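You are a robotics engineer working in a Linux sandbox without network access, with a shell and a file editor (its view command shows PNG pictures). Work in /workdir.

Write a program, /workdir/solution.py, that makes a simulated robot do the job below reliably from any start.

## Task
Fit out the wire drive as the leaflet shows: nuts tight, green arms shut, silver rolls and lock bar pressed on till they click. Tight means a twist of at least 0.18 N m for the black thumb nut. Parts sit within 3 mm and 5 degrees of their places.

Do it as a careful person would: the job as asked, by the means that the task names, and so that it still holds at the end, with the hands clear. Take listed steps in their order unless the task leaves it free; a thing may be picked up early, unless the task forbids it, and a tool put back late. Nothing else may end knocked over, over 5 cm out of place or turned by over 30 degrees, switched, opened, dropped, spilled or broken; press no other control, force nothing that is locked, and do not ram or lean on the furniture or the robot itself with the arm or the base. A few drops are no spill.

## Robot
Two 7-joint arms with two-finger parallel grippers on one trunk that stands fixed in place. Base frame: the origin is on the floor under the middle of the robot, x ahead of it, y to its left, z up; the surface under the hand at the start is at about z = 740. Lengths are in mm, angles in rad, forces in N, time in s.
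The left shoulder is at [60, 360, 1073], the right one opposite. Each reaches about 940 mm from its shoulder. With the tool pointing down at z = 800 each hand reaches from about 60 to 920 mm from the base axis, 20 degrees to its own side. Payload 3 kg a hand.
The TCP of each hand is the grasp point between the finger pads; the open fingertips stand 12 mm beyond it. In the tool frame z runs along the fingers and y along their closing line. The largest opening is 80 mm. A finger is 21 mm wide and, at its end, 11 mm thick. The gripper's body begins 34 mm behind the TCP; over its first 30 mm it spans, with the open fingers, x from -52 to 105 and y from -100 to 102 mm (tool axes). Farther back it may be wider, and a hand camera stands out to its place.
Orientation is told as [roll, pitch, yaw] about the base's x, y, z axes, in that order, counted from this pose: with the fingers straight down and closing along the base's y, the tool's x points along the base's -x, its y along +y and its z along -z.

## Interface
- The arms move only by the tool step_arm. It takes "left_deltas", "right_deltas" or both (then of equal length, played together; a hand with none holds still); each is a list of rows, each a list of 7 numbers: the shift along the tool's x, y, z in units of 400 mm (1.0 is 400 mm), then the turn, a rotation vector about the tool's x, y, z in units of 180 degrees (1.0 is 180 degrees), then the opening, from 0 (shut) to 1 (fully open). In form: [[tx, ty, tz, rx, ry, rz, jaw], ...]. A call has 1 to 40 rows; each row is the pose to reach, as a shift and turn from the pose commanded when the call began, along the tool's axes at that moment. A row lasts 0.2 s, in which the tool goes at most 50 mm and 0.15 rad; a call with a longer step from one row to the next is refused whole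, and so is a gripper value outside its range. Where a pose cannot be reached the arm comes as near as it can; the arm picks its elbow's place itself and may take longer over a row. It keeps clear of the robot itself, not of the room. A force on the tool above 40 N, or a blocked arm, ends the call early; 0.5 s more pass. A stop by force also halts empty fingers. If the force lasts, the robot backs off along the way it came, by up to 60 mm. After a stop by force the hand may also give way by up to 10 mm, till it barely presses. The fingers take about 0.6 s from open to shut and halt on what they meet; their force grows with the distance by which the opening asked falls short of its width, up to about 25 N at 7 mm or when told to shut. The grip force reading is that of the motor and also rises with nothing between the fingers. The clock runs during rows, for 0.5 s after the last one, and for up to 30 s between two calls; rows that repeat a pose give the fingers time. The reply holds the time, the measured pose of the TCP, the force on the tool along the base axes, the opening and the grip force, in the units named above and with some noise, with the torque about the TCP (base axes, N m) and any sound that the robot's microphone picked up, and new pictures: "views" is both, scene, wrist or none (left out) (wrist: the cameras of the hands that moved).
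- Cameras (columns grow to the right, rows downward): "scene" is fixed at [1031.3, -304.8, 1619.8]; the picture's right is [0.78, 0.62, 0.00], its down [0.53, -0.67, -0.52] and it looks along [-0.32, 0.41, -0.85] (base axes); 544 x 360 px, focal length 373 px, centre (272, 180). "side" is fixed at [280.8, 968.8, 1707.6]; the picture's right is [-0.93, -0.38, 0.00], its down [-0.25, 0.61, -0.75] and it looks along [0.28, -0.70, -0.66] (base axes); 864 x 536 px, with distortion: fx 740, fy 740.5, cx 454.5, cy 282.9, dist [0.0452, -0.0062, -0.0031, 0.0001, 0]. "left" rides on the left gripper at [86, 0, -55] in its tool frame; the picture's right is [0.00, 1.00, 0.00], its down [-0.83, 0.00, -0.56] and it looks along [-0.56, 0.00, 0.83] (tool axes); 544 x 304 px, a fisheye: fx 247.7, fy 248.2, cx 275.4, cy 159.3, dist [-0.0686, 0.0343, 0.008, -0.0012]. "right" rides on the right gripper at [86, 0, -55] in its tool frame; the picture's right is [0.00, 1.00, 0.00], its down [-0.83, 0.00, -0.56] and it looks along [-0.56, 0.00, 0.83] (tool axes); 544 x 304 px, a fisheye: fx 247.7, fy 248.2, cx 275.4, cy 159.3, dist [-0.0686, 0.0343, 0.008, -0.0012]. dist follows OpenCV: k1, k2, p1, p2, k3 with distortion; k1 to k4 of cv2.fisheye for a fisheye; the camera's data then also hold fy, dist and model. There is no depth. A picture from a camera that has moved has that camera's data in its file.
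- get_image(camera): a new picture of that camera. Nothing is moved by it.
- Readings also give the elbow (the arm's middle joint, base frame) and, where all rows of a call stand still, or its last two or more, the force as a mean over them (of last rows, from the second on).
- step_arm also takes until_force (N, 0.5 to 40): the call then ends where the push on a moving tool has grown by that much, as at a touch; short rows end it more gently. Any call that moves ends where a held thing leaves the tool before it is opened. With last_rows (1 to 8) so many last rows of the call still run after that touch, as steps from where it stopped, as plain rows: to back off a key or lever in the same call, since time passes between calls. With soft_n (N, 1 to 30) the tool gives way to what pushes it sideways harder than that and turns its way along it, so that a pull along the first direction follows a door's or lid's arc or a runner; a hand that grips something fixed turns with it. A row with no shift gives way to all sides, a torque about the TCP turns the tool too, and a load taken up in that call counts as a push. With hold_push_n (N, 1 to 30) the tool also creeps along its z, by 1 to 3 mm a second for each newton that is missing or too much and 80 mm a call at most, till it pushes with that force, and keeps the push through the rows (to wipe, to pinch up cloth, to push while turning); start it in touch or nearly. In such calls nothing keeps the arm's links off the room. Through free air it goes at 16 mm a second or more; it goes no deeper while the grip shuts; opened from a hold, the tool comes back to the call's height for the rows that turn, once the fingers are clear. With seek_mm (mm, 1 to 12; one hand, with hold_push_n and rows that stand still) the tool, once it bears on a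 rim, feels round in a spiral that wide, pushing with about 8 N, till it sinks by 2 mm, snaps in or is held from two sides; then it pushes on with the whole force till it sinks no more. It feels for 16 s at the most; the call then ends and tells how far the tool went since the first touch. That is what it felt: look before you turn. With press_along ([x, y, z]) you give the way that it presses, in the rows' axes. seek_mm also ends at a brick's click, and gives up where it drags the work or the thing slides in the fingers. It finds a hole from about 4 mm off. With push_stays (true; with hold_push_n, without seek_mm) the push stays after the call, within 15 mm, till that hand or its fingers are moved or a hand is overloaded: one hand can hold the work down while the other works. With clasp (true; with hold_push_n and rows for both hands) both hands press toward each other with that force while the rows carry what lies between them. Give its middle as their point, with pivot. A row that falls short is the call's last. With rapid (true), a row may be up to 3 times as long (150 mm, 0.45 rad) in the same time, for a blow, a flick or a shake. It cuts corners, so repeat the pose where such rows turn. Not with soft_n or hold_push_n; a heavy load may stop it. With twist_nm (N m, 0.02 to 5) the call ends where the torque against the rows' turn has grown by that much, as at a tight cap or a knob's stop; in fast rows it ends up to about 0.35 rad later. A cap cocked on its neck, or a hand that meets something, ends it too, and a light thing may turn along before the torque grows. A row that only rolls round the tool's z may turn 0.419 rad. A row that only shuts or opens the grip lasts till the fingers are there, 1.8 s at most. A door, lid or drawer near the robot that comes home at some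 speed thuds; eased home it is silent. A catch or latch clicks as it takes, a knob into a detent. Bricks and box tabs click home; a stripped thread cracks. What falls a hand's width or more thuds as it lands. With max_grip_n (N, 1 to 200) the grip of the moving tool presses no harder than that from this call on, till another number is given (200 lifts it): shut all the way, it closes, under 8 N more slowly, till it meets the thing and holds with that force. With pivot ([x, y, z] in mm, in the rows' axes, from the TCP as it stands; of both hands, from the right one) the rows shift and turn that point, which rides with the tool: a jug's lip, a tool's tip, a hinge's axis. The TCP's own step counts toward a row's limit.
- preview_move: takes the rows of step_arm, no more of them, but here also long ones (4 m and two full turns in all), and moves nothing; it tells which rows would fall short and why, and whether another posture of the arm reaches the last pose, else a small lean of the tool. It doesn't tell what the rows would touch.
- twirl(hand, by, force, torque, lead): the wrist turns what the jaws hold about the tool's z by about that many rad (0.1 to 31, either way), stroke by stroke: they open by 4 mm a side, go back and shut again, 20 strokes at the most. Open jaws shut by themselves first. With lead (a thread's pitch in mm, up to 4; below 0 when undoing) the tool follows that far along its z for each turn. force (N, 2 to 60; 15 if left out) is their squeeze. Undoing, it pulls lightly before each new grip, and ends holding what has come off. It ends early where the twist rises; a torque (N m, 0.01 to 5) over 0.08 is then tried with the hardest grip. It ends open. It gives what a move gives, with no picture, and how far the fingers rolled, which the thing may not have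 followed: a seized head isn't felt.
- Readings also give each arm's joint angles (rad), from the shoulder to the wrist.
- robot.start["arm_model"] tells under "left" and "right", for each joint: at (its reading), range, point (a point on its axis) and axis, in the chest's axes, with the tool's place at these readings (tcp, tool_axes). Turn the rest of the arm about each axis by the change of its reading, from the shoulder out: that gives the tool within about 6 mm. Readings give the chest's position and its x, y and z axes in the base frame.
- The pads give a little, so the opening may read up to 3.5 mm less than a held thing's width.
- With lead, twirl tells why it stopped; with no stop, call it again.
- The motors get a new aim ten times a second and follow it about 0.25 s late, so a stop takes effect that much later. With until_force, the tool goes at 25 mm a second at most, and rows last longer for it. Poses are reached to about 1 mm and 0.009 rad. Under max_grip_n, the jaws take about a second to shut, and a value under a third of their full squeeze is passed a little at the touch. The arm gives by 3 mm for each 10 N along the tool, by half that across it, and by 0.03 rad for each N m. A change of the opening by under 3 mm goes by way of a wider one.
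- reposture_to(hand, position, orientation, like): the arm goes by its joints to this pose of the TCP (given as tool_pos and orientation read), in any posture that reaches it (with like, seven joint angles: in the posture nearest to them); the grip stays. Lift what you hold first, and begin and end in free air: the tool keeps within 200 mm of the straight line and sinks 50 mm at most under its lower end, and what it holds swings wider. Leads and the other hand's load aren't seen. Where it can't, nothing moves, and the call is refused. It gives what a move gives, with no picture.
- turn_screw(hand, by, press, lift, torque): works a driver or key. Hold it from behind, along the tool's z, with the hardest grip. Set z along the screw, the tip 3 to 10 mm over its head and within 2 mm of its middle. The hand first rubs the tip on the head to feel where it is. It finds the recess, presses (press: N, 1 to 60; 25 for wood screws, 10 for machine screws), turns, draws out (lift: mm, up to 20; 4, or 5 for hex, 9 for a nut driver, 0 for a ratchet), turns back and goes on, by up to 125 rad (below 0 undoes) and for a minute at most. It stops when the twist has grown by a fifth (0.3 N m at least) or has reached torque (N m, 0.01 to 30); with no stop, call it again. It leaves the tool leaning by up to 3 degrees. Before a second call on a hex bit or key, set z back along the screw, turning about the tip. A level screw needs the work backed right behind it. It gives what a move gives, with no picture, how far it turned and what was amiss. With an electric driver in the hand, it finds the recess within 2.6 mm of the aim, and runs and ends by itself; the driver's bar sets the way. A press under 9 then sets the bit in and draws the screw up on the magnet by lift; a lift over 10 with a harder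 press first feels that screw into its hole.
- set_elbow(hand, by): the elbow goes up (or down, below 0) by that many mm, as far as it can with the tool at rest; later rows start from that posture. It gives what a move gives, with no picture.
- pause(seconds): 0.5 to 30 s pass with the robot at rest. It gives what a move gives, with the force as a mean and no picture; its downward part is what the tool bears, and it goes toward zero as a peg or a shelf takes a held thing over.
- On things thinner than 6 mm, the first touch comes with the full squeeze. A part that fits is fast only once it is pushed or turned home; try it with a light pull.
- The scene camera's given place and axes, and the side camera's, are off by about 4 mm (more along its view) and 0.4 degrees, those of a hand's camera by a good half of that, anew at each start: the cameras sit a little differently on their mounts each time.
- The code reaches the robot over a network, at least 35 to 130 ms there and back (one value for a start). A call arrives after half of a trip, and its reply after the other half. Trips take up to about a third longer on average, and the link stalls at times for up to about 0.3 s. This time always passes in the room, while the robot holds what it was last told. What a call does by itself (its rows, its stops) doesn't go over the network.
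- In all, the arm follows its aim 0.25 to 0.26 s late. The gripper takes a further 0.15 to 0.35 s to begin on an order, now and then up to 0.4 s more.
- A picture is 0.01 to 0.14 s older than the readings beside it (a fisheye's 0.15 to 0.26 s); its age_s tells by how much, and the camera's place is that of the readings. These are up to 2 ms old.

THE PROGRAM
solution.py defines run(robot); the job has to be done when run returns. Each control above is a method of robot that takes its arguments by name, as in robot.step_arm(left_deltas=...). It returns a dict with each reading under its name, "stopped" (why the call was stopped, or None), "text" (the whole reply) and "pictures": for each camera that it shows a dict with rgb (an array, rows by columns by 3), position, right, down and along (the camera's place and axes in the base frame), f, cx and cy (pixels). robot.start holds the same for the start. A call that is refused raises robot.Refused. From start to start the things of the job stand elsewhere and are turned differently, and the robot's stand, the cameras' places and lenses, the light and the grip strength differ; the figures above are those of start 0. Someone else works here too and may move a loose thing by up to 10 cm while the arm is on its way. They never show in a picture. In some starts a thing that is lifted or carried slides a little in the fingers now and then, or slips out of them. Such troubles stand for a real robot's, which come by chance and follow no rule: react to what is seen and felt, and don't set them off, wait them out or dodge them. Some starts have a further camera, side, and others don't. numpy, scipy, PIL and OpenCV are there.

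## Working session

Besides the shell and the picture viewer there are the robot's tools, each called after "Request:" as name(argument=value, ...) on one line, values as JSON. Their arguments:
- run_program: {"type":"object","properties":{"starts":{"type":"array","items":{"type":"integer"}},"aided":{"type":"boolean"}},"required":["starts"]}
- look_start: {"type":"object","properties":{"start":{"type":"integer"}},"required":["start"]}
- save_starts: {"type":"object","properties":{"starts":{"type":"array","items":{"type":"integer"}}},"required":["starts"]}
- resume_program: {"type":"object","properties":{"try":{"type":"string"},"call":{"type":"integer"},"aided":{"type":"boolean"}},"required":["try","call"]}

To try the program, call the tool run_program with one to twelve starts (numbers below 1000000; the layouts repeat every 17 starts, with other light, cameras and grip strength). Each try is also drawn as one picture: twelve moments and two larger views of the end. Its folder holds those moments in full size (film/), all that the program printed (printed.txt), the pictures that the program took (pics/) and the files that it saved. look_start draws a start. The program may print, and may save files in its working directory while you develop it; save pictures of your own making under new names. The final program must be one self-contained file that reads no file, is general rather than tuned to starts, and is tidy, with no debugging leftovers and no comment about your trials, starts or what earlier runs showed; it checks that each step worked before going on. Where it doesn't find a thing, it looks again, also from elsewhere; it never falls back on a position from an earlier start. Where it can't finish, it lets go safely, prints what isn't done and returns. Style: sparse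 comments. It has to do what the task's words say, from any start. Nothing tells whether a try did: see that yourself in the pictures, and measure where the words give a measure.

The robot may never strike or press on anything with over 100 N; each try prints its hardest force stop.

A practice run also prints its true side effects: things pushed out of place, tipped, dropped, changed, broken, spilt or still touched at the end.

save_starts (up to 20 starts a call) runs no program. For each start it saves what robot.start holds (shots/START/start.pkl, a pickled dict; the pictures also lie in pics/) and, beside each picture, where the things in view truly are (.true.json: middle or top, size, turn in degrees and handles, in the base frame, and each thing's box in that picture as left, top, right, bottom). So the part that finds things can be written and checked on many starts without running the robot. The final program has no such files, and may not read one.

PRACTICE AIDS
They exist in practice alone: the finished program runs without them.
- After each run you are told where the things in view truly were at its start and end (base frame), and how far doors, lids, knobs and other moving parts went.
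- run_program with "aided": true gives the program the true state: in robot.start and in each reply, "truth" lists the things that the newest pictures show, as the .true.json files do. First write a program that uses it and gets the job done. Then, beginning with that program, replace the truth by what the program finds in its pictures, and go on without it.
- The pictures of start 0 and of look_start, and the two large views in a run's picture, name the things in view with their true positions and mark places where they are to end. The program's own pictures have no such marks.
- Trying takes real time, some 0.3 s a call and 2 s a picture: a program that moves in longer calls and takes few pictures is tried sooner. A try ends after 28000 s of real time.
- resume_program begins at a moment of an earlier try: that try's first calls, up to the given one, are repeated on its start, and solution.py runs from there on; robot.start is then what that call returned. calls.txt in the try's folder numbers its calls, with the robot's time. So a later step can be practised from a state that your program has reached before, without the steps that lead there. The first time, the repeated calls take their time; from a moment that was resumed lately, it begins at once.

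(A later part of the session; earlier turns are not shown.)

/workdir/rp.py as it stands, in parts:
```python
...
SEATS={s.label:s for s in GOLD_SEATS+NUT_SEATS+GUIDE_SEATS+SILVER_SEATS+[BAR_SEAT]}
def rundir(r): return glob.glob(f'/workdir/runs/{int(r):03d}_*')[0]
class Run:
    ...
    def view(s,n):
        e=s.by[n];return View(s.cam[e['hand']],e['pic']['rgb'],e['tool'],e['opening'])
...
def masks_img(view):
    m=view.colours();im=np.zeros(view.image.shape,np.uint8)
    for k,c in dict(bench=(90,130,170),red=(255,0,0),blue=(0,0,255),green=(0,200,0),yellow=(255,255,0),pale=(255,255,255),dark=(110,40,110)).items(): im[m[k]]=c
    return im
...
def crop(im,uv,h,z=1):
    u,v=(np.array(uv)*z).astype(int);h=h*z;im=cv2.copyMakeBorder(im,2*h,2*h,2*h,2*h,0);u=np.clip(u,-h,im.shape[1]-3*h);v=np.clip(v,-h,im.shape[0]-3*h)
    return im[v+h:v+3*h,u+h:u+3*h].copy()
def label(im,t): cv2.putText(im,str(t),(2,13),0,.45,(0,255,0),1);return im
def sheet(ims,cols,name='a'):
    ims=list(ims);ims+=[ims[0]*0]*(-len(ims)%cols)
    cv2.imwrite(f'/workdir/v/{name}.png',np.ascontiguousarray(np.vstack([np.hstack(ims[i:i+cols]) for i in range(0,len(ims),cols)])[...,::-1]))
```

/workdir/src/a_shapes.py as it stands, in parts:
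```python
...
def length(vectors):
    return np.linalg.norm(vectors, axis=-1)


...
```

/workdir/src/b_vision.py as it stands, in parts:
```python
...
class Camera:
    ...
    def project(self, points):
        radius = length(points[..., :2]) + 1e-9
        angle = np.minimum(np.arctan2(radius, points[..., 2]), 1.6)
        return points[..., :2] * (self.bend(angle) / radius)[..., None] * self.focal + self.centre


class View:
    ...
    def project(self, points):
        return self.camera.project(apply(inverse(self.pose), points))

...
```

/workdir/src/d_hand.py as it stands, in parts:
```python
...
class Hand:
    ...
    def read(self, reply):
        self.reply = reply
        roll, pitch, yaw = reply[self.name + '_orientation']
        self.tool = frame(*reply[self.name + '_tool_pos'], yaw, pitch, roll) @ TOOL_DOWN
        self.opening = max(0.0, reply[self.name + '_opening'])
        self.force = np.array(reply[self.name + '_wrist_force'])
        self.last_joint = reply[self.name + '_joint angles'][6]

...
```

Request:
run_program(starts=[18,19,21,24], aided=true)

```text
start 18: the program ran to its end; ended at 132 s after 30 calls; force stops 0; side effects: none; picture: runs/016_start18/film.png
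truly, at the start (base frame, mm): gold drive roll middle [704.0, 237.0, 746.0], turned -71.0 degrees; gold drive roll middle [761.0, 390.0, 746.0], turned -109.0 degrees; blue wire guide middle [821.0, 396.0, 757.0], turned -90.0 degrees; yellow wire guide middle [769.0, 263.0, 757.0], turned -75.0 degrees; white wire guide middle [825.0, 296.0, 757.0], turned -88.0 degrees; black thumb nut middle [841.0, 194.0, 752.0], turned -119.0 degrees; silver pressure roll middle [606.0, -136.0, 746.0], turned -96.0 degrees; black thumb nut middle [770.0, 326.0, 752.0], turned -105.0 degrees; silver pressure roll middle [726.0, -290.0, 746.0], turned -95.0 degrees; red lock bar middle [820.0, -126.0, 748.0], turned -56.0 degrees; left pressure arm middle [789.0, 112.0, 787.0], turned to 45.0 degrees (shut 0.0, open 45.0); right pressure arm middle [789.0, -12.0, 787.0], turned to 45.0 degrees (shut 0.0, open 45.0)
truly, at the end (base frame, mm): gold drive roll middle [698.0, 307.0, 746.0], turned -67.0 degrees; gold drive roll middle [761.0, 390.0, 746.0], turned -109.0 degrees; blue wire guide middle [821.0, 396.0, 757.0], turned -90.0 degrees; yellow wire guide middle [769.0, 263.0, 757.0], turned -75.0 degrees; white wire guide middle [825.0, 296.0, 757.0], turned -88.0 degrees; black thumb nut middle [841.0, 194.0, 752.0], turned -119.0 degrees; silver pressure roll middle [606.0, -136.0, 746.0], turned -96.0 degrees; black thumb nut middle [770.0, 326.0, 752.0], turned -105.0 degrees; silver pressure roll middle [726.0, -290.0, 746.0], turned -95.0 degrees; red lock bar middle [820.0, -126.0, 748.0], turned -56.0 degrees; right pressure arm middle [789.0, -12.0, 787.0], turned to 45.0 degrees (shut 0.0, open 45.0); left pressure arm middle [789.0, 112.0, 787.0], turned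 to 45.0 degrees (shut 0.0, open 45.0); leaflet middle [1041.0, 124.0, 873.0], turned -76.0 degrees
truly, parts that move: left pressure arm turns from 0 (shut) to 45 (open) degrees: 45 at the start, 45 to 45 on the way, 45 at the end; right pressure arm turns from 0 (shut) to 45 (open) degrees: 45 at the start, 45 to 45 on the way, 45 at the end
cpu 38 wall 137 pics 25

start 19: the program ran to its end; ended at 127 s after 29 calls; force stops 0; side effects: none; picture: runs/016_start19/film.png
truly, at the start (base frame, mm): gold drive roll middle [628.0, 269.0, 746.0], turned -79.0 degrees; gold drive roll middle [600.0, 343.0, 746.0], turned -99.0 degrees; blue wire guide middle [839.0, 357.0, 757.0], turned -126.0 degrees; yellow wire guide middle [911.0, 292.0, 757.0], turned -117.0 degrees; white wire guide middle [824.0, 265.0, 757.0], turned -106.0 degrees; black thumb nut middle [743.0, 222.0, 752.0], turned -107.0 degrees; silver pressure roll middle [616.0, -114.0, 746.0], turned -81.0 degrees; black thumb nut middle [760.0, 322.0, 752.0], turned -61.0 degrees; silver pressure roll middle [599.0, -247.0, 746.0], turned -126.0 degrees; red lock bar middle [681.0, -217.0, 748.0], turned -100.0 degrees; right pressure arm middle [789.0, -12.0, 787.0], turned to 45.0 degrees (shut 0.0, open 45.0); left pressure arm middle [789.0, 112.0, 787.0], turned to 45.0 degrees (shut 0.0, open 45.0); leaflet middle [994.0, -65.0, 873.0], turned -84.0 degrees
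truly, at the end (base frame, mm): gold drive roll middle [628.0, 269.0, 746.0], turned -79.0 degrees; gold drive roll middle [600.0, 343.0, 746.0], turned -99.0 degrees; blue wire guide middle [839.0, 357.0, 757.0], turned -126.0 degrees; yellow wire guide middle [911.0, 292.0, 757.0], turned -117.0 degrees; white wire guide middle [824.0, 265.0, 757.0], turned -106.0 degrees; black thumb nut middle [743.0, 222.0, 752.0], turned -107.0 degrees; silver pressure roll middle [616.0, -114.0, 746.0], turned -81.0 degrees; black thumb nut middle [760.0, 322.0, 752.0], turned -61.0 degrees; silver pressure roll middle [599.0, -247.0, 746.0], turned -126.0 degrees; red lock bar middle [681.0, -217.0, 748.0], turned -100.0 degrees; left pressure arm middle [789.0, 112.0, 787.0], turned to 45.0 degrees (shut 0.0, open 45.0); right pressure arm middle [789.0, -12.0, 787.0], turned to 45.0 degrees (shut 0.0, open 45.0); leaflet middle [994.0, -65.0, 873.0], turned -84.0 degrees
truly, parts that move: right pressure arm turns from 0 (shut) to 45 (open) degrees: 45 at the start, 45 to 45 on the way, 45 at the end; left pressure arm turns from 0 (shut) to 45 (open) degrees: 45 at the start, 45 to 45 on the way, 45 at the end
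cpu 38 wall 131 pics 25

start 21: the program ran to its end; ended at 126 s after 30 calls; force stops 0; side effects: none; picture: runs/016_start21/film.png
truly, at the start (base frame, mm): gold drive roll middle [616.0, 126.0, 746.0], turned -84.0 degrees; gold drive roll middle [649.0, 345.0, 746.0], turned -68.0 degrees; blue wire guide middle [738.0, 427.0, 757.0], turned -66.0 degrees; yellow wire guide middle [785.0, 269.0, 757.0], turned -66.0 degrees; white wire guide middle [845.0, 225.0, 757.0], turned -101.0 degrees; black thumb nut middle [671.0, 236.0, 752.0], turned -74.0 degrees; silver pressure roll middle [615.0, -148.0, 746.0], turned -81.0 degrees; black thumb nut middle [729.0, 332.0, 752.0], turned -117.0 degrees; silver pressure roll middle [698.0, -265.0, 746.0], turned -103.0 degrees; red lock bar middle [797.0, -130.0, 748.0], turned -123.0 degrees; right pressure arm middle [789.0, -12.0, 787.0], turned to 45.0 degrees (shut 0.0, open 45.0); left pressure arm middle [789.0, 112.0, 787.0], turned to 45.0 degrees (shut 0.0, open 45.0)
truly, at the end (base frame, mm): gold drive roll middle [616.0, 126.0, 746.0], turned -84.0 degrees; gold drive roll middle [649.0, 345.0, 746.0], turned -68.0 degrees; blue wire guide middle [738.0, 427.0, 757.0], turned -66.0 degrees; yellow wire guide middle [785.0, 269.0, 757.0], turned -66.0 degrees; white wire guide middle [845.0, 225.0, 757.0], turned -101.0 degrees; black thumb nut middle [671.0, 236.0, 752.0], turned -74.0 degrees; silver pressure roll middle [615.0, -148.0, 746.0], turned -81.0 degrees; black thumb nut middle [729.0, 332.0, 752.0], turned -117.0 degrees; silver pressure roll middle [698.0, -265.0, 746.0], turned -103.0 degrees; red lock bar middle [797.0, -130.0, 748.0], turned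 -123.0 degrees; right pressure arm middle [789.0, -12.0, 787.0], turned to 45.0 degrees (shut 0.0, open 45.0); left pressure arm middle [789.0, 112.0, 787.0], turned to 45.0 degrees (shut 0.0, open 45.0); leaflet middle [1053.0, 110.0, 873.0], turned -105.0 degrees
truly, parts that move: right pressure arm turns from 0 (shut) to 45 (open) degrees: 45 at the start, 45 to 45 on the way, 45 at the end; left pressure arm turns from 0 (shut) to 45 (open) degrees: 45 at the start, 45 to 45 on the way, 45 at the end
cpu 36 wall 121 pics 25

start 24: the program ran to its end; ended at 125 s after 29 calls; force stops 0; side effects: none; picture: runs/016_start24/film.png
truly, at the start (base frame, mm): gold drive roll middle [678.0, 222.0, 746.0], turned -71.0 degrees; gold drive roll middle [589.0, 282.0, 746.0], turned -71.0 degrees; blue wire guide middle [719.0, 400.0, 757.0], turned -76.0 degrees; yellow wire guide middle [822.0, 298.0, 757.0], turned -117.0 degrees; white wire guide middle [747.0, 248.0, 757.0], turned -83.0 degrees; black thumb nut middle [799.0, 230.0, 752.0], turned -90.0 degrees; silver pressure roll middle [597.0, -152.0, 746.0], turned -60.0 degrees; black thumb nut middle [792.0, 364.0, 752.0], turned -122.0 degrees; silver pressure roll middle [687.0, -237.0, 746.0], turned -85.0 degrees; red lock bar middle [907.0, -193.0, 748.0], turned -118.0 degrees; right pressure arm middle [789.0, -12.0, 787.0], turned to 45.0 degrees (shut 0.0, open 45.0); left pressure arm middle [789.0, 112.0, 787.0], turned to 45.0 degrees (shut 0.0, open 45.0)
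truly, at the end (base frame, mm): gold drive roll middle [678.0, 222.0, 746.0], turned -71.0 degrees; gold drive roll middle [589.0, 282.0, 746.0], turned -71.0 degrees; blue wire guide middle [719.0, 400.0, 757.0], turned -76.0 degrees; yellow wire guide middle [822.0, 298.0, 757.0], turned -117.0 degrees; white wire guide middle [747.0, 248.0, 757.0], turned -83.0 degrees; black thumb nut middle [799.0, 230.0, 752.0], turned -90.0 degrees; silver pressure roll middle [597.0, -152.0, 746.0], turned -60.0 degrees; black thumb nut middle [792.0, 364.0, 752.0], turned -122.0 degrees; silver pressure roll middle [633.0, -312.0, 746.0], turned -89.0 degrees; red lock bar middle [907.0, -193.0, 748.0], turned -118.0 degrees; right pressure arm middle [789.0, -12.0, 787.0], turned to 45.0 degrees (shut 0.0, open 45.0); left pressure arm middle [789.0, 112.0, 787.0], turned to 45.0 degrees (shut 0.0, open 45.0); leaflet middle [1031.0, 87.0, 873.0], turned -99.0 degrees
truly, parts that move: right pressure arm turns from 0 (shut) to 45 (open) degrees: 45 at the start, 45 to 45 on the way, 45 at the end; left pressure arm turns from 0 (shut) to 45 (open) degrees: 45 at the start, 45 to 45 on the way, 45 at the end
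cpu 37 wall 128 pics 25
```

```bash
cd /workdir; for s in 18 19 21 24; do echo $s; grep -h -E "DRIVE|HOVER|!!" runs/016_start$s/log.txt | cut -c1-150; done
```

```text
18
   DRIVE [757.94, 51.09, 781.06] -0.0028 {1: 45.2, -1: 44.9} share 0.83 mount [85.9, 0.4, -53.9]
   DRIVE [760.08, 49.95, 780.1] -0.0024 {1: 45.1, -1: 45.0} share 0.86 mount [83.39, 0.54, -53.74]
   DRIVE [760.08, 49.95, 780.1] -0.0024 {1: 45.0, -1: 45.1} share 0.89 mount [85.25, 1.23, -55.11]
== HOVER gold roll [704. 237. 746.] left [704.  237.  754.6  -1.    0. ] 54.0 0.01
== HOVER gold roll [761. 390. 746.] left [761.  390.  754.6  -0.9   0. ] 54.0 0.0
== HOVER blue guide [821. 396. 757.] left [821.  396.  769.   -1.6   0. ] 26.0 0.02
== HOVER yellow guide [769. 263. 757.] left [769.  263.  769.   -1.3   0. ] 26.0 0.02
== HOVER white guide [825. 296. 757.] left [825. 296. 769.   0.   0.] 38.0 1.13
== HOVER thumb nut [841. 194. 752.] left [841.  194.  760.5  -1.9   0.1] 42.0 1.33
== HOVER silver roll [ 606. -136.  746.] left [ 606.  -136.   754.6   -1.     0. ] 54.0 0.01
== HOVER thumb nut [770. 326. 752.] left [770.  326.  760.5  -0.9   0. ] 42.0 0.0
== HOVER silver roll [ 726. -290.  746.] right [ 726.  -290.   754.6    0.9    0. ] 54.0 1.0
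== HOVER lock bar [ 820. -126.  748.] right [ 820.  -126.   755.     2.2    0. ] 36.0 1.04
19
   DRIVE [761.64, 46.69, 775.52] 0.0024 {1: 44.7, -1: 45.1} share 0.87 mount [85.3, 0.6, -53.9]
   DRIVE [760.1, 49.9, 780.14] -0.0013 {1: 45.1, -1: 45.0} share 0.87 mount [87.92, 3.07, -58.14]
   DRIVE [760.1, 49.9, 780.14] -0.0013 {1: 45.0, -1: 45.1} share 0.88 mount [85.32, 0.08, -55.02]
== HOVER gold roll [628. 269. 746.] left [628.  269.  754.6  -0.9   0. ] 54.0 0.0
== HOVER gold roll [600. 343. 746.] left [600.  343.  754.6  -0.9   0. ] 54.0 0.0
== HOVER blue guide [839. 357. 757.] left [839.  357.  769.   -2.2   0. ] 26.0 0.04
== HOVER yellow guide [911. 292. 757.] left [911.  292.  769.   -3.4   0.3] 42.74504302427074 1.83
== HOVER white guide [824. 265. 757.] left [824.  265.  769.   -1.9   0. ] 26.0 0.03
== HOVER thumb nut [743. 222. 752.] left [743.  222.  760.5  -1.4   0. ] 42.0 0.02
== HOVER silver roll [ 616. -114.  746.] left [ 616.  -114.   754.6   -1.4    0. ] 54.0 0.02
== HOVER thumb nut [760. 322. 752.] left [760.  322.  760.5  -0.9   0. ] 42.0 0.0
== HOVER silver roll [ 599. -247.  746.] right [ 599.  -247.   754.6    0.9    0. ] 54.0 1.0
== HOVER lock bar [ 681. -217.  748.] right [ 681.  -217.   755.     1.4    0. ] 36.0 1.02
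21
   DRIVE [758.67, 53.78, 781.52] 0.0025 {1: 44.9, -1: 44.8} share 0.86 mount [85.9, 0.6, -53.7]
   DRIVE [760.16, 49.9, 779.7] -0.0019 {1: 45.0, -1: 45.0} share 0.87 mount [85.65, -2.32, -50.93]
   DRIVE [760.16, 49.9, 779.7] -0.0019 {1: 45.0, -1: 45.2} share 0.85 mount [85.66, -0.71, -54.6]
== HOVER gold roll [616. 126. 746.] left [616.  126.  754.5  -0.2   0. ] 54.0 0.02
== HOVER gold roll [649. 345. 746.] left [649.  345.  754.5  -0.9   0. ] 54.0 0.0
== HOVER blue guide [738. 427. 757.] left [738.  427.  769.   -1.2   0. ] 26.0 0.01
== HOVER yellow guide [785. 269. 757.] left [785.  269.  769.   -1.2   0. ] 26.0 0.01
== HOVER white guide [845. 225. 757.] left [845.  225.  769.   -1.8   0. ] 26.0 0.03
== HOVER thumb nut [671. 236. 752.] left [671.  236.  760.5  -0.9   0. ] 42.0 0.0
== HOVER silver roll [ 615. -148.  746.] left [ 615.  -148.   754.5   -0.9    0. ] 54.0 0.0
== HOVER thumb nut [729. 332. 752.] left [729.  332.  760.5  -0.9   0. ] 42.0 0.0
== HOVER silver roll [ 698. -265.  746.] right [ 698.  -265.   754.5    0.9    0. ] 54.0 1.0
== HOVER lock bar [ 797. -130.  748.] right [ 797.  -130.   756.     1.    -0.2] 36.0 1.21
24
   DRIVE [760.15, 49.98, 781.1] -0.0004 {1: 45.0, -1: 44.8} share 0.85 mount [85.3, 0.7, -53.9]
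   DRIVE [760.17, 50.16, 779.34] 0.0011 {1: 45.1, -1: 44.9} share 0.86 mount [85.44, 0.95, -52.57]
   DRIVE [760.17, 50.16, 779.34] 0.0011 {1: 45.0, -1: 45.1} share 0.88 mount [83.6, 0.26, -50.64]
== HOVER gold roll [678. 222. 746.] left [678.  222.  754.5  -1.    0. ] 54.0 0.01
== HOVER gold roll [589. 282. 746.] left [589.  282.  754.5  -0.9   0. ] 54.0 0.0
== HOVER blue guide [719. 400. 757.] left [719.  400.  769.   -1.3   0. ] 26.0 0.02
== HOVER yellow guide [822. 298. 757.] left [822. 298. 769.  -2.   0.] 26.0 0.04
== HOVER white guide [747. 248. 757.] left [747.  248.  769.   -1.4   0. ] 26.0 0.02
== HOVER thumb nut [799. 230. 752.] left [799.  230.  760.5  -1.    0. ] 42.0 0.01
== HOVER silver roll [ 597. -152.  746.] left [ 597.  -152.   754.5   -0.9    0. ] 54.0 0.0
== HOVER thumb nut [792. 364. 752.] left [792.  364.  760.5  -0.9   0. ] 42.0 0.0
== HOVER silver roll [ 687. -237.  746.] right [ 687.  -237.   754.5    0.9    0. ] 54.0 1.0
== HOVER lock bar [ 907. -193.  748.] right [ 898.5 -208.9  757.4    0.8   -0.5] 42.06805087329825 2.18
```

Request:
run_program(starts=[17,20,22,23,25,26,27,28,29,30,32,33], aided=true)

```text
start 17: the program ran to its end; ended at 133 s after 30 calls; force stops 0; side effects: none; picture: runs/017_start17/film.png
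truly, at the start (base frame, mm): gold drive roll middle [670.0, 233.0, 746.0], turned -106.0 degrees; gold drive roll middle [651.0, 325.0, 746.0], turned -126.0 degrees; blue wire guide middle [817.0, 384.0, 757.0], turned -59.0 degrees; yellow wire guide middle [809.0, 328.0, 757.0], turned -64.0 degrees; white wire guide middle [745.0, 261.0, 757.0], turned -56.0 degrees; black thumb nut middle [633.0, 138.0, 752.0], turned -82.0 degrees; silver pressure roll middle [604.0, -101.0, 746.0], turned -110.0 degrees; black thumb nut middle [898.0, 238.0, 752.0], turned -95.0 degrees; silver pressure roll middle [640.0, -203.0, 746.0], turned -99.0 degrees; red lock bar middle [821.0, -116.0, 748.0], turned -112.0 degrees; right pressure arm middle [789.0, -12.0, 787.0], turned to 45.0 degrees (shut 0.0, open 45.0); left pressure arm middle [789.0, 112.0, 787.0], turned to 45.0 degrees (shut 0.0, open 45.0)
truly, at the end (base frame, mm): gold drive roll middle [610.0, 283.0, 746.0], turned -105.0 degrees; gold drive roll middle [651.0, 325.0, 746.0], turned -126.0 degrees; blue wire guide middle [817.0, 384.0, 757.0], turned -59.0 degrees; yellow wire guide middle [809.0, 328.0, 757.0], turned -64.0 degrees; white wire guide middle [745.0, 261.0, 757.0], turned -56.0 degrees; black thumb nut middle [633.0, 138.0, 752.0], turned -82.0 degrees; silver pressure roll middle [604.0, -101.0, 746.0], turned -110.0 degrees; black thumb nut middle [898.0, 238.0, 752.0], turned -95.0 degrees; silver pressure roll middle [640.0, -203.0, 746.0], turned -99.0 degrees; red lock bar middle [821.0, -116.0, 748.0], turned -112.0 degrees; right pressure arm middle [789.0, -12.0, 787.0], turned to 45.0 degrees (shut 0.0, open 45.0); leaflet middle [1028.0, -37.0, 873.0], turned -88.0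 degrees; left pressure arm middle [789.0, 112.0, 787.0], turned to 45.0 degrees (shut 0.0, open 45.0)
truly, parts that move: right pressure arm turns from 0 (shut) to 45 (open) degrees: 45 at the start, 45 to 45 on the way, 45 at the end; left pressure arm turns from 0 (shut) to 45 (open) degrees: 45 at the start, 45 to 45 on the way, 45 at the end
cpu 45 wall 220 pics 25

start 20: the program ran to its end; ended at 140 s after 30 calls; force stops 0; side effects: none; picture: runs/017_start20/film.png
truly, at the start (base frame, mm): gold drive roll middle [598.0, 196.0, 746.0], turned -97.0 degrees; gold drive roll middle [696.0, 278.0, 746.0], turned -84.0 degrees; blue wire guide middle [743.0, 387.0, 757.0], turned -75.0 degrees; yellow wire guide middle [732.0, 337.0, 757.0], turned -76.0 degrees; white wire guide middle [798.0, 214.0, 757.0], turned -79.0 degrees; black thumb nut middle [774.0, 269.0, 752.0], turned -116.0 degrees; silver pressure roll middle [617.0, -60.0, 746.0], turned -85.0 degrees; black thumb nut middle [790.0, 369.0, 752.0], turned -78.0 degrees; silver pressure roll middle [666.0, -125.0, 746.0], turned -84.0 degrees; red lock bar middle [725.0, -235.0, 748.0], turned -108.0 degrees; left pressure arm middle [789.0, 112.0, 787.0], turned to 45.0 degrees (shut 0.0, open 45.0)
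truly, at the end (base frame, mm): gold drive roll middle [598.0, 196.0, 746.0], turned -97.0 degrees; gold drive roll middle [696.0, 278.0, 746.0], turned -84.0 degrees; blue wire guide middle [743.0, 387.0, 757.0], turned -75.0 degrees; yellow wire guide middle [732.0, 337.0, 757.0], turned -76.0 degrees; white wire guide middle [798.0, 214.0, 757.0], turned -79.0 degrees; black thumb nut middle [774.0, 269.0, 752.0], turned -116.0 degrees; silver pressure roll middle [617.0, -60.0, 746.0], turned -85.0 degrees; black thumb nut middle [790.0, 369.0, 752.0], turned -78.0 degrees; silver pressure roll middle [666.0, -125.0, 746.0], turned -84.0 degrees; red lock bar middle [725.0, -235.0, 748.0], turned -108.0 degrees; right pressure arm middle [789.0, -12.0, 787.0], turned to 45.0 degrees (shut 0.0, open 45.0); left pressure arm middle [789.0, 112.0, 787.0], turned to 45.0 degrees (shut 0.0, open 45.0)
truly, parts that move: left pressure arm turns from 0 (shut) to 45 (open) degrees: 45 at the start, 45 to 45 on the way, 45 at the end; right pressure arm turns from 0 (shut) to 45 (open) degrees: 45 at the start, 45 to 45 on the way, 45 at the end
cpu 48 wall 225 pics 25

start 22: the program ran to its end; ended at 130 s after 29 calls; force stops 0; side effects: none; picture: runs/017_start22/film.png
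truly, at the start (base frame, mm): gold drive roll middle [685.0, 271.0, 746.0], turned -79.0 degrees; gold drive roll middle [643.0, 338.0, 746.0], turned -64.0 degrees; blue wire guide middle [800.0, 310.0, 757.0], turned -121.0 degrees; yellow wire guide middle [837.0, 324.0, 757.0], turned -86.0 degrees; white wire guide middle [848.0, 261.0, 757.0], turned -114.0 degrees; black thumb nut middle [782.0, 223.0, 752.0], turned -80.0 degrees; silver pressure roll middle [722.0, -154.0, 746.0], turned -73.0 degrees; black thumb nut middle [864.0, 200.0, 752.0], turned -92.0 degrees; silver pressure roll middle [622.0, -231.0, 746.0], turned -77.0 degrees; red lock bar middle [834.0, -212.0, 748.0], turned -77.0 degrees; right pressure arm middle [789.0, -12.0, 787.0], turned to 45.0 degrees (shut 0.0, open 45.0); left pressure arm middle [789.0, 112.0, 787.0], turned to 45.0 degrees (shut 0.0, open 45.0)
truly, at the end (base frame, mm): gold drive roll middle [685.0, 271.0, 746.0], turned -79.0 degrees; gold drive roll middle [643.0, 338.0, 746.0], turned -64.0 degrees; blue wire guide middle [800.0, 310.0, 757.0], turned -121.0 degrees; yellow wire guide middle [837.0, 324.0, 757.0], turned -86.0 degrees; white wire guide middle [848.0, 261.0, 757.0], turned -114.0 degrees; black thumb nut middle [782.0, 223.0, 752.0], turned -80.0 degrees; silver pressure roll middle [722.0, -154.0, 746.0], turned -73.0 degrees; black thumb nut middle [864.0, 200.0, 752.0], turned -92.0 degrees; silver pressure roll middle [622.0, -231.0, 746.0], turned -77.0 degrees; red lock bar middle [834.0, -212.0, 748.0], turned -77.0 degrees; right pressure arm middle [789.0, -12.0, 787.0], turned to 45.0 degrees (shut 0.0, open 45.0); left pressure arm middle [789.0, 112.0, 787.0], turned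 to 45.0 degrees (shut 0.0, open 45.0); leaflet middle [1041.0, 51.0, 873.0], turned -79.0 degrees
truly, parts that move: right pressure arm turns from 0 (shut) to 45 (open) degrees: 45 at the start, 45 to 45 on the way, 45 at the end; left pressure arm turns from 0 (shut) to 45 (open) degrees: 45 at the start, 45 to 45 on the way, 45 at the end
!! no grasp thumb nut [864. 200. 752.]
cpu 42 wall 231 pics 24

start 23: the program ran to its end; ended at 135 s after 30 calls; force stops 0; side effects: none; picture: runs/017_start23/film.png
truly, at the start (base frame, mm): gold drive roll middle [619.0, 236.0, 746.0], turned -54.0 degrees; gold drive roll middle [713.0, 237.0, 746.0], turned -92.0 degrees; blue wire guide middle [861.0, 351.0, 757.0], turned -120.0 degrees; yellow wire guide middle [776.0, 220.0, 757.0], turned -117.0 degrees; white wire guide middle [839.0, 267.0, 757.0], turned -115.0 degrees; black thumb nut middle [777.0, 271.0, 752.0], turned -115.0 degrees; silver pressure roll middle [623.0, -98.0, 746.0], turned -61.0 degrees; black thumb nut middle [656.0, 316.0, 752.0], turned -117.0 degrees; silver pressure roll middle [604.0, -204.0, 746.0], turned -126.0 degrees; red lock bar middle [755.0, -162.0, 748.0], turned -103.0 degrees; right pressure arm middle [789.0, -12.0, 787.0], turned to 45.0 degrees (shut 0.0, open 45.0); left pressure arm middle [789.0, 112.0, 787.0], turned to 45.0 degrees (shut 0.0, open 45.0); leaflet middle [971.0, -62.0, 873.0], turned -82.0 degrees
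truly, at the end (base frame, mm): gold drive roll middle [619.0, 236.0, 746.0], turned -54.0 degrees; gold drive roll middle [713.0, 237.0, 746.0], turned -92.0 degrees; blue wire guide middle [861.0, 351.0, 757.0], turned -120.0 degrees; yellow wire guide middle [776.0, 220.0, 757.0], turned -117.0 degrees; white wire guide middle [839.0, 267.0, 757.0], turned -115.0 degrees; black thumb nut middle [777.0, 271.0, 752.0], turned -115.0 degrees; silver pressure roll middle [623.0, -98.0, 746.0], turned -61.0 degrees; black thumb nut middle [656.0, 316.0, 752.0], turned -117.0 degrees; silver pressure roll middle [604.0, -204.0, 746.0], turned -126.0 degrees; red lock bar middle [755.0, -162.0, 748.0], turned -103.0 degrees; right pressure arm middle [789.0, -12.0, 787.0], turned to 45.0 degrees (shut 0.0, open 45.0); leaflet middle [971.0, -62.0, 873.0], turned -82.0 degrees; left pressure arm middle [789.0, 112.0, 787.0], turned to 45.0 degrees (shut 0.0, open 45.0)
truly, parts that move: right pressure arm turns from 0 (shut) to 45 (open) degrees: 45 at the start, 45 to 45 on the way, 45 at the end; left pressure arm turns from 0 (shut) to 45 (open) degrees: 45 at the start, 45 to 45 on the way, 45 at the end
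cpu 43 wall 231 pics 25

start 25: the program ran to its end; ended at 128 s after 29 calls; force stops 0; side effects: none; picture: runs/017_start25/film.png
truly, at the start (base frame, mm): gold drive roll middle [659.0, 261.0, 746.0], turned -65.0 degrees; gold drive roll middle [680.0, 333.0, 746.0], turned -96.0 degrees; blue wire guide middle [853.0, 382.0, 757.0], turned -101.0 degrees; yellow wire guide middle [790.0, 369.0, 757.0], turned -123.0 degrees; white wire guide middle [830.0, 233.0, 757.0], turned -93.0 degrees; black thumb nut middle [764.0, 222.0, 752.0], turned -102.0 degrees; silver pressure roll middle [589.0, -116.0, 746.0], turned -100.0 degrees; black thumb nut middle [744.0, 294.0, 752.0], turned -78.0 degrees; silver pressure roll middle [671.0, -192.0, 746.0], turned -129.0 degrees; red lock bar middle [814.0, -181.0, 748.0], turned -90.0 degrees; right pressure arm middle [789.0, -12.0, 787.0], turned to 45.0 degrees (shut 0.0, open 45.0); left pressure arm middle [789.0, 112.0, 787.0], turned to 45.0 degrees (shut 0.0, open 45.0)
truly, at the end (base frame, mm): gold drive roll middle [659.0, 261.0, 746.0], turned -65.0 degrees; gold drive roll middle [680.0, 333.0, 746.0], turned -96.0 degrees; blue wire guide middle [853.0, 382.0, 757.0], turned -101.0 degrees; yellow wire guide middle [790.0, 369.0, 757.0], turned -123.0 degrees; white wire guide middle [830.0, 233.0, 757.0], turned -93.0 degrees; black thumb nut middle [764.0, 222.0, 752.0], turned -102.0 degrees; silver pressure roll middle [589.0, -116.0, 746.0], turned -100.0 degrees; black thumb nut middle [744.0, 294.0, 752.0], turned -78.0 degrees; silver pressure roll middle [671.0, -192.0, 746.0], turned -129.0 degrees; red lock bar middle [814.0, -181.0, 748.0], turned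 -90.0 degrees; right pressure arm middle [789.0, -12.0, 787.0], turned to 45.0 degrees (shut 0.0, open 45.0); left pressure arm middle [789.0, 112.0, 787.0], turned to 45.0 degrees (shut 0.0, open 45.0); leaflet middle [980.0, 33.0, 873.0], turned -87.0 degrees
truly, parts that move: right pressure arm turns from 0 (shut) to 45 (open) degrees: 45 at the start, 45 to 45 on the way, 45 at the end; left pressure arm turns from 0 (shut) to 45 (open) degrees: 45 at the start, 45 to 45 on the way, 45 at the end
cpu 41 wall 224 pics 25

start 26: the program ran to its end; ended at 136 s after 30 calls; force stops 0; side effects: none; picture: runs/017_start26/film.png
truly, at the start (base frame, mm): gold drive roll middle [617.0, 179.0, 746.0], turned -91.0 degrees; gold drive roll middle [703.0, 376.0, 746.0], turned -78.0 degrees; blue wire guide middle [794.0, 360.0, 757.0], turned -90.0 degrees; yellow wire guide middle [784.0, 241.0, 757.0], turned -100.0 degrees; white wire guide middle [861.0, 286.0, 757.0], turned -85.0 degrees; black thumb nut middle [817.0, 185.0, 752.0], turned -72.0 degrees; silver pressure roll middle [688.0, -129.0, 746.0], turned -80.0 degrees; black thumb nut middle [674.0, 295.0, 752.0], turned -115.0 degrees; silver pressure roll middle [633.0, -246.0, 746.0], turned -111.0 degrees; red lock bar middle [883.0, -206.0, 748.0], turned -56.0 degrees; right pressure arm middle [789.0, -12.0, 787.0], turned to 45.0 degrees (shut 0.0, open 45.0)
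truly, at the end (base frame, mm): gold drive roll middle [617.0, 179.0, 746.0], turned -91.0 degrees; gold drive roll middle [703.0, 376.0, 746.0], turned -78.0 degrees; blue wire guide middle [794.0, 360.0, 757.0], turned -90.0 degrees; yellow wire guide middle [784.0, 241.0, 757.0], turned -100.0 degrees; white wire guide middle [861.0, 286.0, 757.0], turned -85.0 degrees; black thumb nut middle [817.0, 185.0, 752.0], turned -72.0 degrees; silver pressure roll middle [688.0, -129.0, 746.0], turned -80.0 degrees; black thumb nut middle [674.0, 295.0, 752.0], turned -115.0 degrees; silver pressure roll middle [633.0, -246.0, 746.0], turned -111.0 degrees; red lock bar middle [883.0, -206.0, 748.0], turned -56.0 degrees; right pressure arm middle [789.0, -12.0, 787.0], turned to 45.0 degrees (shut 0.0, open 45.0); leaflet middle [1052.0, -36.0, 873.0], turned -97.0 degrees; left pressure arm middle [789.0, 112.0, 787.0], turned to 45.0 degrees (shut 0.0, open 45.0)
truly, parts that move: right pressure arm turns from 0 (shut) to 45 (open) degrees: 45 at the start, 45 to 45 on the way, 45 at the end; left pressure arm turns from 0 (shut) to 45 (open) degrees: 45 at the start, 45 to 45 on the way, 45 at the end
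cpu 43 wall 221 pics 25

start 27: the program ran to its end; ended at 127 s after 28 calls; force stops 0; side effects: none; picture: runs/017_start27/film.png
truly, at the start (base frame, mm): gold drive roll middle [703.0, 258.0, 746.0], turned -112.0 degrees; gold drive roll middle [670.0, 341.0, 746.0], turned -106.0 degrees; blue wire guide middle [813.0, 400.0, 757.0], turned -121.0 degrees; yellow wire guide middle [734.0, 332.0, 757.0], turned -98.0 degrees; white wire guide middle [849.0, 279.0, 757.0], turned -96.0 degrees; black thumb nut middle [803.0, 263.0, 752.0], turned -92.0 degrees; silver pressure roll middle [622.0, -128.0, 746.0], turned -60.0 degrees; black thumb nut middle [803.0, 347.0, 752.0], turned -69.0 degrees; silver pressure roll middle [661.0, -279.0, 746.0], turned -111.0 degrees; red lock bar middle [898.0, -193.0, 748.0], turned -80.0 degrees; left pressure arm middle [789.0, 112.0, 787.0], turned to 45.0 degrees (shut 0.0, open 45.0); right pressure arm middle [789.0, -12.0, 787.0], turned to 45.0 degrees (shut 0.0, open 45.0)
truly, at the end (base frame, mm): gold drive roll middle [703.0, 258.0, 746.0], turned -112.0 degrees; gold drive roll middle [670.0, 341.0, 746.0], turned -106.0 degrees; blue wire guide middle [813.0, 400.0, 757.0], turned -121.0 degrees; yellow wire guide middle [734.0, 332.0, 757.0], turned -98.0 degrees; white wire guide middle [849.0, 279.0, 757.0], turned -96.0 degrees; black thumb nut middle [803.0, 263.0, 752.0], turned -92.0 degrees; silver pressure roll middle [622.0, -128.0, 746.0], turned -60.0 degrees; black thumb nut middle [803.0, 347.0, 752.0], turned -69.0 degrees; silver pressure roll middle [661.0, -279.0, 746.0], turned -111.0 degrees; red lock bar middle [898.0, -193.0, 748.0], turned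 -80.0 degrees; left pressure arm middle [789.0, 112.0, 787.0], turned to 45.0 degrees (shut 0.0, open 45.0); right pressure arm middle [789.0, -12.0, 787.0], turned to 45.0 degrees (shut 0.0, open 45.0); leaflet middle [987.0, 88.0, 873.0], turned -89.0 degrees
truly, parts that move: left pressure arm turns from 0 (shut) to 45 (open) degrees: 45 at the start, 45 to 45 on the way, 45 at the end; right pressure arm turns from 0 (shut) to 45 (open) degrees: 45 at the start, 45 to 45 on the way, 45 at the end
!! no grasp lock bar [ 898. -193.  748.]
cpu 41 wall 218 pics 24

start 28: the program ran to its end; ended at 132 s after 30 calls; force stops 0; side effects: none; picture: runs/017_start28/film.png
truly, at the start (base frame, mm): gold drive roll middle [594.0, 221.0, 746.0], turned -53.0 degrees; gold drive roll middle [646.0, 376.0, 746.0], turned -57.0 degrees; blue wire guide middle [724.0, 355.0, 757.0], turned -56.0 degrees; yellow wire guide middle [775.0, 234.0, 757.0], turned -57.0 degrees; white wire guide middle [768.0, 301.0, 757.0], turned -88.0 degrees; black thumb nut middle [674.0, 265.0, 752.0], turned -56.0 degrees; silver pressure roll middle [652.0, -146.0, 746.0], turned -100.0 degrees; black thumb nut middle [837.0, 198.0, 752.0], turned -63.0 degrees; silver pressure roll middle [651.0, -229.0, 746.0], turned -120.0 degrees; red lock bar middle [790.0, -231.0, 748.0], turned -93.0 degrees; right pressure arm middle [789.0, -12.0, 787.0], turned to 45.0 degrees (shut 0.0, open 45.0); left pressure arm middle [789.0, 112.0, 787.0], turned to 45.0 degrees (shut 0.0, open 45.0)
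truly, at the end (base frame, mm): gold drive roll middle [594.0, 221.0, 746.0], turned -53.0 degrees; gold drive roll middle [646.0, 376.0, 746.0], turned -57.0 degrees; blue wire guide middle [724.0, 355.0, 757.0], turned -56.0 degrees; yellow wire guide middle [775.0, 234.0, 757.0], turned -57.0 degrees; white wire guide middle [768.0, 301.0, 757.0], turned -88.0 degrees; black thumb nut middle [674.0, 265.0, 752.0], turned -56.0 degrees; silver pressure roll middle [652.0, -146.0, 746.0], turned -100.0 degrees; black thumb nut middle [837.0, 198.0, 752.0], turned -63.0 degrees; silver pressure roll middle [651.0, -229.0, 746.0], turned -120.0 degrees; red lock bar middle [790.0, -231.0, 748.0], turned -93.0 degrees; right pressure arm middle [789.0, -12.0, 787.0], turned to 45.0 degrees (shut 0.0, open 45.0); left pressure arm middle [789.0, 112.0, 787.0], turned to 45.0 degrees (shut 0.0, open 45.0); leaflet middle [1063.0, 111.0, 873.0], turned -89.0 degrees
truly, parts that move: right pressure arm turns from 0 (shut) to 45 (open) degrees: 45 at the start, 45 to 45 on the way, 45 at the end; left pressure arm turns from 0 (shut) to 45 (open) degrees: 45 at the start, 45 to 45 on the way, 45 at the end
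cpu 43 wall 233 pics 25

start 29: the program ran to its end; ended at 130 s after 29 calls; force stops 0; side effects: none; picture: runs/017_start29/film.png
truly, at the start (base frame, mm): gold drive roll middle [638.0, 239.0, 746.0], turned -122.0 degrees; gold drive roll middle [612.0, 307.0, 746.0], turned -83.0 degrees; blue wire guide middle [820.0, 389.0, 757.0], turned -98.0 degrees; yellow wire guide middle [767.0, 315.0, 757.0], turned -80.0 degrees; white wire guide middle [801.0, 267.0, 757.0], turned -117.0 degrees; black thumb nut middle [739.0, 271.0, 752.0], turned -85.0 degrees; silver pressure roll middle [615.0, -164.0, 746.0], turned -75.0 degrees; black thumb nut middle [714.0, 356.0, 752.0], turned -78.0 degrees; silver pressure roll middle [716.0, -233.0, 746.0], turned -115.0 degrees; red lock bar middle [832.0, -196.0, 748.0], turned -88.0 degrees; right pressure arm middle [789.0, -12.0, 787.0], turned to 45.0 degrees (shut 0.0, open 45.0); left pressure arm middle [789.0, 112.0, 787.0], turned to 45.0 degrees (shut 0.0, open 45.0)
truly, at the end (base frame, mm): gold drive roll middle [638.0, 239.0, 746.0], turned -122.0 degrees; gold drive roll middle [612.0, 307.0, 746.0], turned -83.0 degrees; blue wire guide middle [820.0, 389.0, 757.0], turned -98.0 degrees; yellow wire guide middle [767.0, 315.0, 757.0], turned -80.0 degrees; white wire guide middle [801.0, 267.0, 757.0], turned -117.0 degrees; black thumb nut middle [739.0, 271.0, 752.0], turned -85.0 degrees; silver pressure roll middle [615.0, -164.0, 746.0], turned -75.0 degrees; black thumb nut middle [714.0, 356.0, 752.0], turned -78.0 degrees; silver pressure roll middle [741.0, -143.0, 746.0], turned -111.0 degrees; red lock bar middle [832.0, -196.0, 748.0], turned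 -88.0 degrees; right pressure arm middle [789.0, -12.0, 787.0], turned to 45.0 degrees (shut 0.0, open 45.0); left pressure arm middle [789.0, 112.0, 787.0], turned to 45.0 degrees (shut 0.0, open 45.0); leaflet middle [1059.0, 76.0, 873.0], turned -99.0 degrees
truly, parts that move: right pressure arm turns from 0 (shut) to 45 (open) degrees: 45 at the start, 45 to 45 on the way, 45 at the end; left pressure arm turns from 0 (shut) to 45 (open) degrees: 45 at the start, 45 to 45 on the way, 45 at the end
cpu 41 wall 228 pics 25

start 30: the program ran to its end; ended at 121 s after 28 calls; force stops 0; side effects: none; picture: runs/017_start30/film.png
truly, at the start (base frame, mm): gold drive roll middle [634.0, 219.0, 746.0], turned -76.0 degrees; gold drive roll middle [583.0, 350.0, 746.0], turned -95.0 degrees; blue wire guide middle [775.0, 308.0, 757.0], turned -124.0 degrees; yellow wire guide middle [939.0, 241.0, 757.0], turned -98.0 degrees; white wire guide middle [806.0, 202.0, 757.0], turned -76.0 degrees; black thumb nut middle [753.0, 255.0, 752.0], turned -75.0 degrees; silver pressure roll middle [639.0, -141.0, 746.0], turned -104.0 degrees; black thumb nut middle [812.0, 377.0, 752.0], turned -80.0 degrees; silver pressure roll middle [601.0, -245.0, 746.0], turned -115.0 degrees; red lock bar middle [782.0, -169.0, 748.0], turned -123.0 degrees; left pressure arm middle [789.0, 112.0, 787.0], turned to 45.0 degrees (shut 0.0, open 45.0); right pressure arm middle [789.0, -12.0, 787.0], turned to 45.0 degrees (shut 0.0, open 45.0)
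truly, at the end (base frame, mm): gold drive roll middle [634.0, 219.0, 746.0], turned -76.0 degrees; gold drive roll middle [583.0, 350.0, 746.0], turned -95.0 degrees; blue wire guide middle [775.0, 308.0, 757.0], turned -124.0 degrees; yellow wire guide middle [939.0, 241.0, 757.0], turned -98.0 degrees; white wire guide middle [806.0, 202.0, 757.0], turned -76.0 degrees; black thumb nut middle [753.0, 255.0, 752.0], turned -75.0 degrees; silver pressure roll middle [639.0, -141.0, 746.0], turned -104.0 degrees; black thumb nut middle [812.0, 377.0, 752.0], turned -80.0 degrees; silver pressure roll middle [601.0, -245.0, 746.0], turned -115.0 degrees; red lock bar middle [782.0, -169.0, 748.0], turned -123.0 degrees; right pressure arm middle [789.0, -12.0, 787.0], turned to 45.0 degrees (shut 0.0, open 45.0); leaflet middle [977.0, -23.0, 873.0], turned -92.0 degrees; left pressure arm middle [789.0, 112.0, 787.0], turned to 45.0 degrees (shut 0.0, open 45.0)
truly, parts that move: left pressure arm turns from 0 (shut) to 45 (open) degrees: 45 at the start, 45 to 45 on the way, 45 at the end; right pressure arm turns from 0 (shut) to 45 (open) degrees: 45 at the start, 45 to 45 on the way, 45 at the end
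!! no grasp yellow guide [939. 241. 757.]
cpu 37 wall 203 pics 24

start 32: the program ran to its end; ended at 129 s after 30 calls; force stops 0; side effects: none; picture: runs/017_start32/film.png
truly, at the start (base frame, mm): gold drive roll middle [677.0, 241.0, 746.0], turned -120.0 degrees; gold drive roll middle [689.0, 310.0, 746.0], turned -66.0 degrees; blue wire guide middle [860.0, 417.0, 757.0], turned -118.0 degrees; yellow wire guide middle [814.0, 284.0, 757.0], turned -109.0 degrees; white wire guide middle [774.0, 267.0, 757.0], turned -83.0 degrees; black thumb nut middle [736.0, 234.0, 752.0], turned -87.0 degrees; silver pressure roll middle [668.0, -131.0, 746.0], turned -103.0 degrees; black thumb nut middle [770.0, 318.0, 752.0], turned -101.0 degrees; silver pressure roll middle [693.0, -275.0, 746.0], turned -71.0 degrees; red lock bar middle [767.0, -148.0, 748.0], turned -102.0 degrees; right pressure arm middle [789.0, -12.0, 787.0], turned to 45.0 degrees (shut 0.0, open 45.0); left pressure arm middle [789.0, 112.0, 787.0], turned to 45.0 degrees (shut 0.0, open 45.0)
truly, at the end (base frame, mm): gold drive roll middle [677.0, 241.0, 746.0], turned -120.0 degrees; gold drive roll middle [689.0, 310.0, 746.0], turned -66.0 degrees; blue wire guide middle [860.0, 417.0, 757.0], turned -118.0 degrees; yellow wire guide middle [814.0, 284.0, 757.0], turned -109.0 degrees; white wire guide middle [774.0, 267.0, 757.0], turned -83.0 degrees; black thumb nut middle [736.0, 234.0, 752.0], turned -87.0 degrees; silver pressure roll middle [668.0, -131.0, 746.0], turned -103.0 degrees; black thumb nut middle [770.0, 318.0, 752.0], turned -101.0 degrees; silver pressure roll middle [693.0, -275.0, 746.0], turned -71.0 degrees; red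 lock bar middle [767.0, -148.0, 748.0], turned -102.0 degrees; right pressure arm middle [789.0, -12.0, 787.0], turned to 45.0 degrees (shut 0.0, open 45.0); left pressure arm middle [789.0, 112.0, 787.0], turned to 45.0 degrees (shut 0.0, open 45.0); leaflet middle [1002.0, 123.0, 873.0], turned -100.0 degrees
truly, parts that move: right pressure arm turns from 0 (shut) to 45 (open) degrees: 45 at the start, 45 to 45 on the way, 45 at the end; left pressure arm turns from 0 (shut) to 45 (open) degrees: 45 at the start, 45 to 45 on the way, 45 at the end
cpu 40 wall 228 pics 25

start 33: the program ran to its end; ended at 133 s after 29 calls; force stops 0; side effects: none; picture: runs/017_start33/film.png
truly, at the start (base frame, mm): gold drive roll middle [622.0, 239.0, 746.0], turned -56.0 degrees; gold drive roll middle [695.0, 325.0, 746.0], turned -74.0 degrees; blue wire guide middle [750.0, 371.0, 757.0], turned -90.0 degrees; yellow wire guide middle [944.0, 286.0, 757.0], turned -59.0 degrees; white wire guide middle [781.0, 228.0, 757.0], turned -109.0 degrees; black thumb nut middle [735.0, 250.0, 752.0], turned -96.0 degrees; silver pressure roll middle [662.0, -154.0, 746.0], turned -97.0 degrees; black thumb nut middle [794.0, 351.0, 752.0], turned -118.0 degrees; silver pressure roll middle [598.0, -155.0, 746.0], turned -68.0 degrees; red lock bar middle [831.0, -168.0, 748.0], turned -71.0 degrees
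truly, at the end (base frame, mm): gold drive roll middle [622.0, 239.0, 746.0], turned -56.0 degrees; gold drive roll middle [695.0, 325.0, 746.0], turned -74.0 degrees; blue wire guide middle [750.0, 371.0, 757.0], turned -90.0 degrees; yellow wire guide middle [944.0, 286.0, 757.0], turned -59.0 degrees; white wire guide middle [781.0, 228.0, 757.0], turned -109.0 degrees; black thumb nut middle [735.0, 250.0, 752.0], turned -96.0 degrees; silver pressure roll middle [662.0, -154.0, 746.0], turned -97.0 degrees; black thumb nut middle [794.0, 351.0, 752.0], turned -118.0 degrees; silver pressure roll middle [598.0, -155.0, 746.0], turned -68.0 degrees; red lock bar middle [831.0, -168.0, 748.0], turned -71.0 degrees; right pressure arm middle [789.0, -12.0, 787.0], turned to 45.0 degrees (shut 0.0, open 45.0); leaflet middle [1034.0, -39.0, 873.0], turned -103.0 degrees; left pressure arm middle [789.0, 112.0, 787.0], turned to 45.0 degrees (shut 0.0, open 45.0)
truly, parts that move: left pressure arm turns from 0 (shut) to 45 (open) degrees: 45 at the start, 45 to 45 on the way, 45 at the end; right pressure arm turns from 0 (shut) to 45 (open) degrees: 45 at the start, 45 to 45 on the way, 45 at the end
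!! no grasp yellow guide [944. 286. 757.]
cpu 40 wall 228 pics 24
```

```bash
cd /workdir && python3 - <<'E'
s=open('rp.py').read()
s=s.replace("def rundir(r): return glob.glob(f'/workdir/runs/{int(r):03d}_*')[0]","def rundir(r): return r if isinstance(r,str) and '/' in r else glob.glob(f'/workdir/runs/{r}')[0] if isinstance(r,str) else glob.glob(f'/workdir/runs/*_start{r}')[-1]\ndef rundirs(*p): return sorted(d for q in p for d in glob.glob(f'/workdir/runs/{q}_*'))")
open('rp.py','w').write(s)
E
cat > t4.py <<'E'
from rp import *
ims=[]
for d in rundirs('016','017'):
    R=Run(d)
    for e in R.log:
        if e['ctx']=='hover thumb nut':
            v=R.view(e['n'])
            t=min([t for t in e['truth'] if 'nut' in t['name']],key=lambda t:length(np.array(t['centre'])-e['tool'][:3,3]),default=None)
            if t is None: continue
            uv=v.project(np.array(t['centre'],float))
            a=crop((255*(v.image/255)**.7).astype(np.uint8),uv,45);b=crop(masks_img(v),uv,45)
            ims.append(label(np.hstack([a,b]),d[-2:]))
sheet(ims,6)
E
python3 t4.py; grep -h DRIVE runs/017*/log.txt | awk 'NR%3==2' | cut -c1-120
```

```text
   DRIVE [760.33, 50.18, 779.76] -0.0014 {1: 44.9, -1: 45.0} share 0.87 mount [84.73, 0.33, -51.85]
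   DRIVE [760.13, 49.72, 780.03] -0.0052 {1: 45.0, -1: 45.0} share 0.88 mount [82.21, -0.22, -55.83]
   DRIVE [760.08, 50.24, 779.4] 0.0031 {1: 45.0, -1: 45.1} share 0.88 mount [83.2, 1.06, -52.95]
   DRIVE [760.23, 50.05, 779.64] -0.001 {1: 45.2, -1: 45.0} share 0.87 mount [89.0, 2.2, -57.21]
   DRIVE [760.05, 50.15, 778.81] 0.0009 {1: 45.2, -1: 45.0} share 0.87 mount [84.12, 0.2, -54.28]
   DRIVE [760.26, 50.08, 779.3] 0.0018 {1: 45.0, -1: 45.0} share 0.88 mount [86.12, -0.66, -50.77]
   DRIVE [760.33, 50.07, 779.49] 0.0017 {1: 44.9, -1: 45.0} share 0.84 mount [90.6, 1.89, -58.02]
   DRIVE [760.08, 50.18, 779.12] 0.0013 {1: 45.2, -1: 45.1} share 0.89 mount [85.57, 1.13, -53.5]
   DRIVE [760.15, 50.14, 778.99] 0.0021 {1: 45.1, -1: 45.0} share 0.86 mount [84.3, 0.75, -52.46]
   DRIVE [760.16, 50.1, 779.47] 0.0006 {1: 45.1, -1: 45.2} share 0.88 mount [85.33, 0.39, -52.35]
   DRIVE [760.18, 49.98, 780.51] 0.0015 {1: 45.1, -1: 45.0} share 0.87 mount [87.68, -0.21, -57.18]
   DRIVE [760.22, 50.01, 779.38] -0.0005 {1: 45.0, -1: 45.0} share 0.87 mount [83.21, -0.81, -51.78]
```

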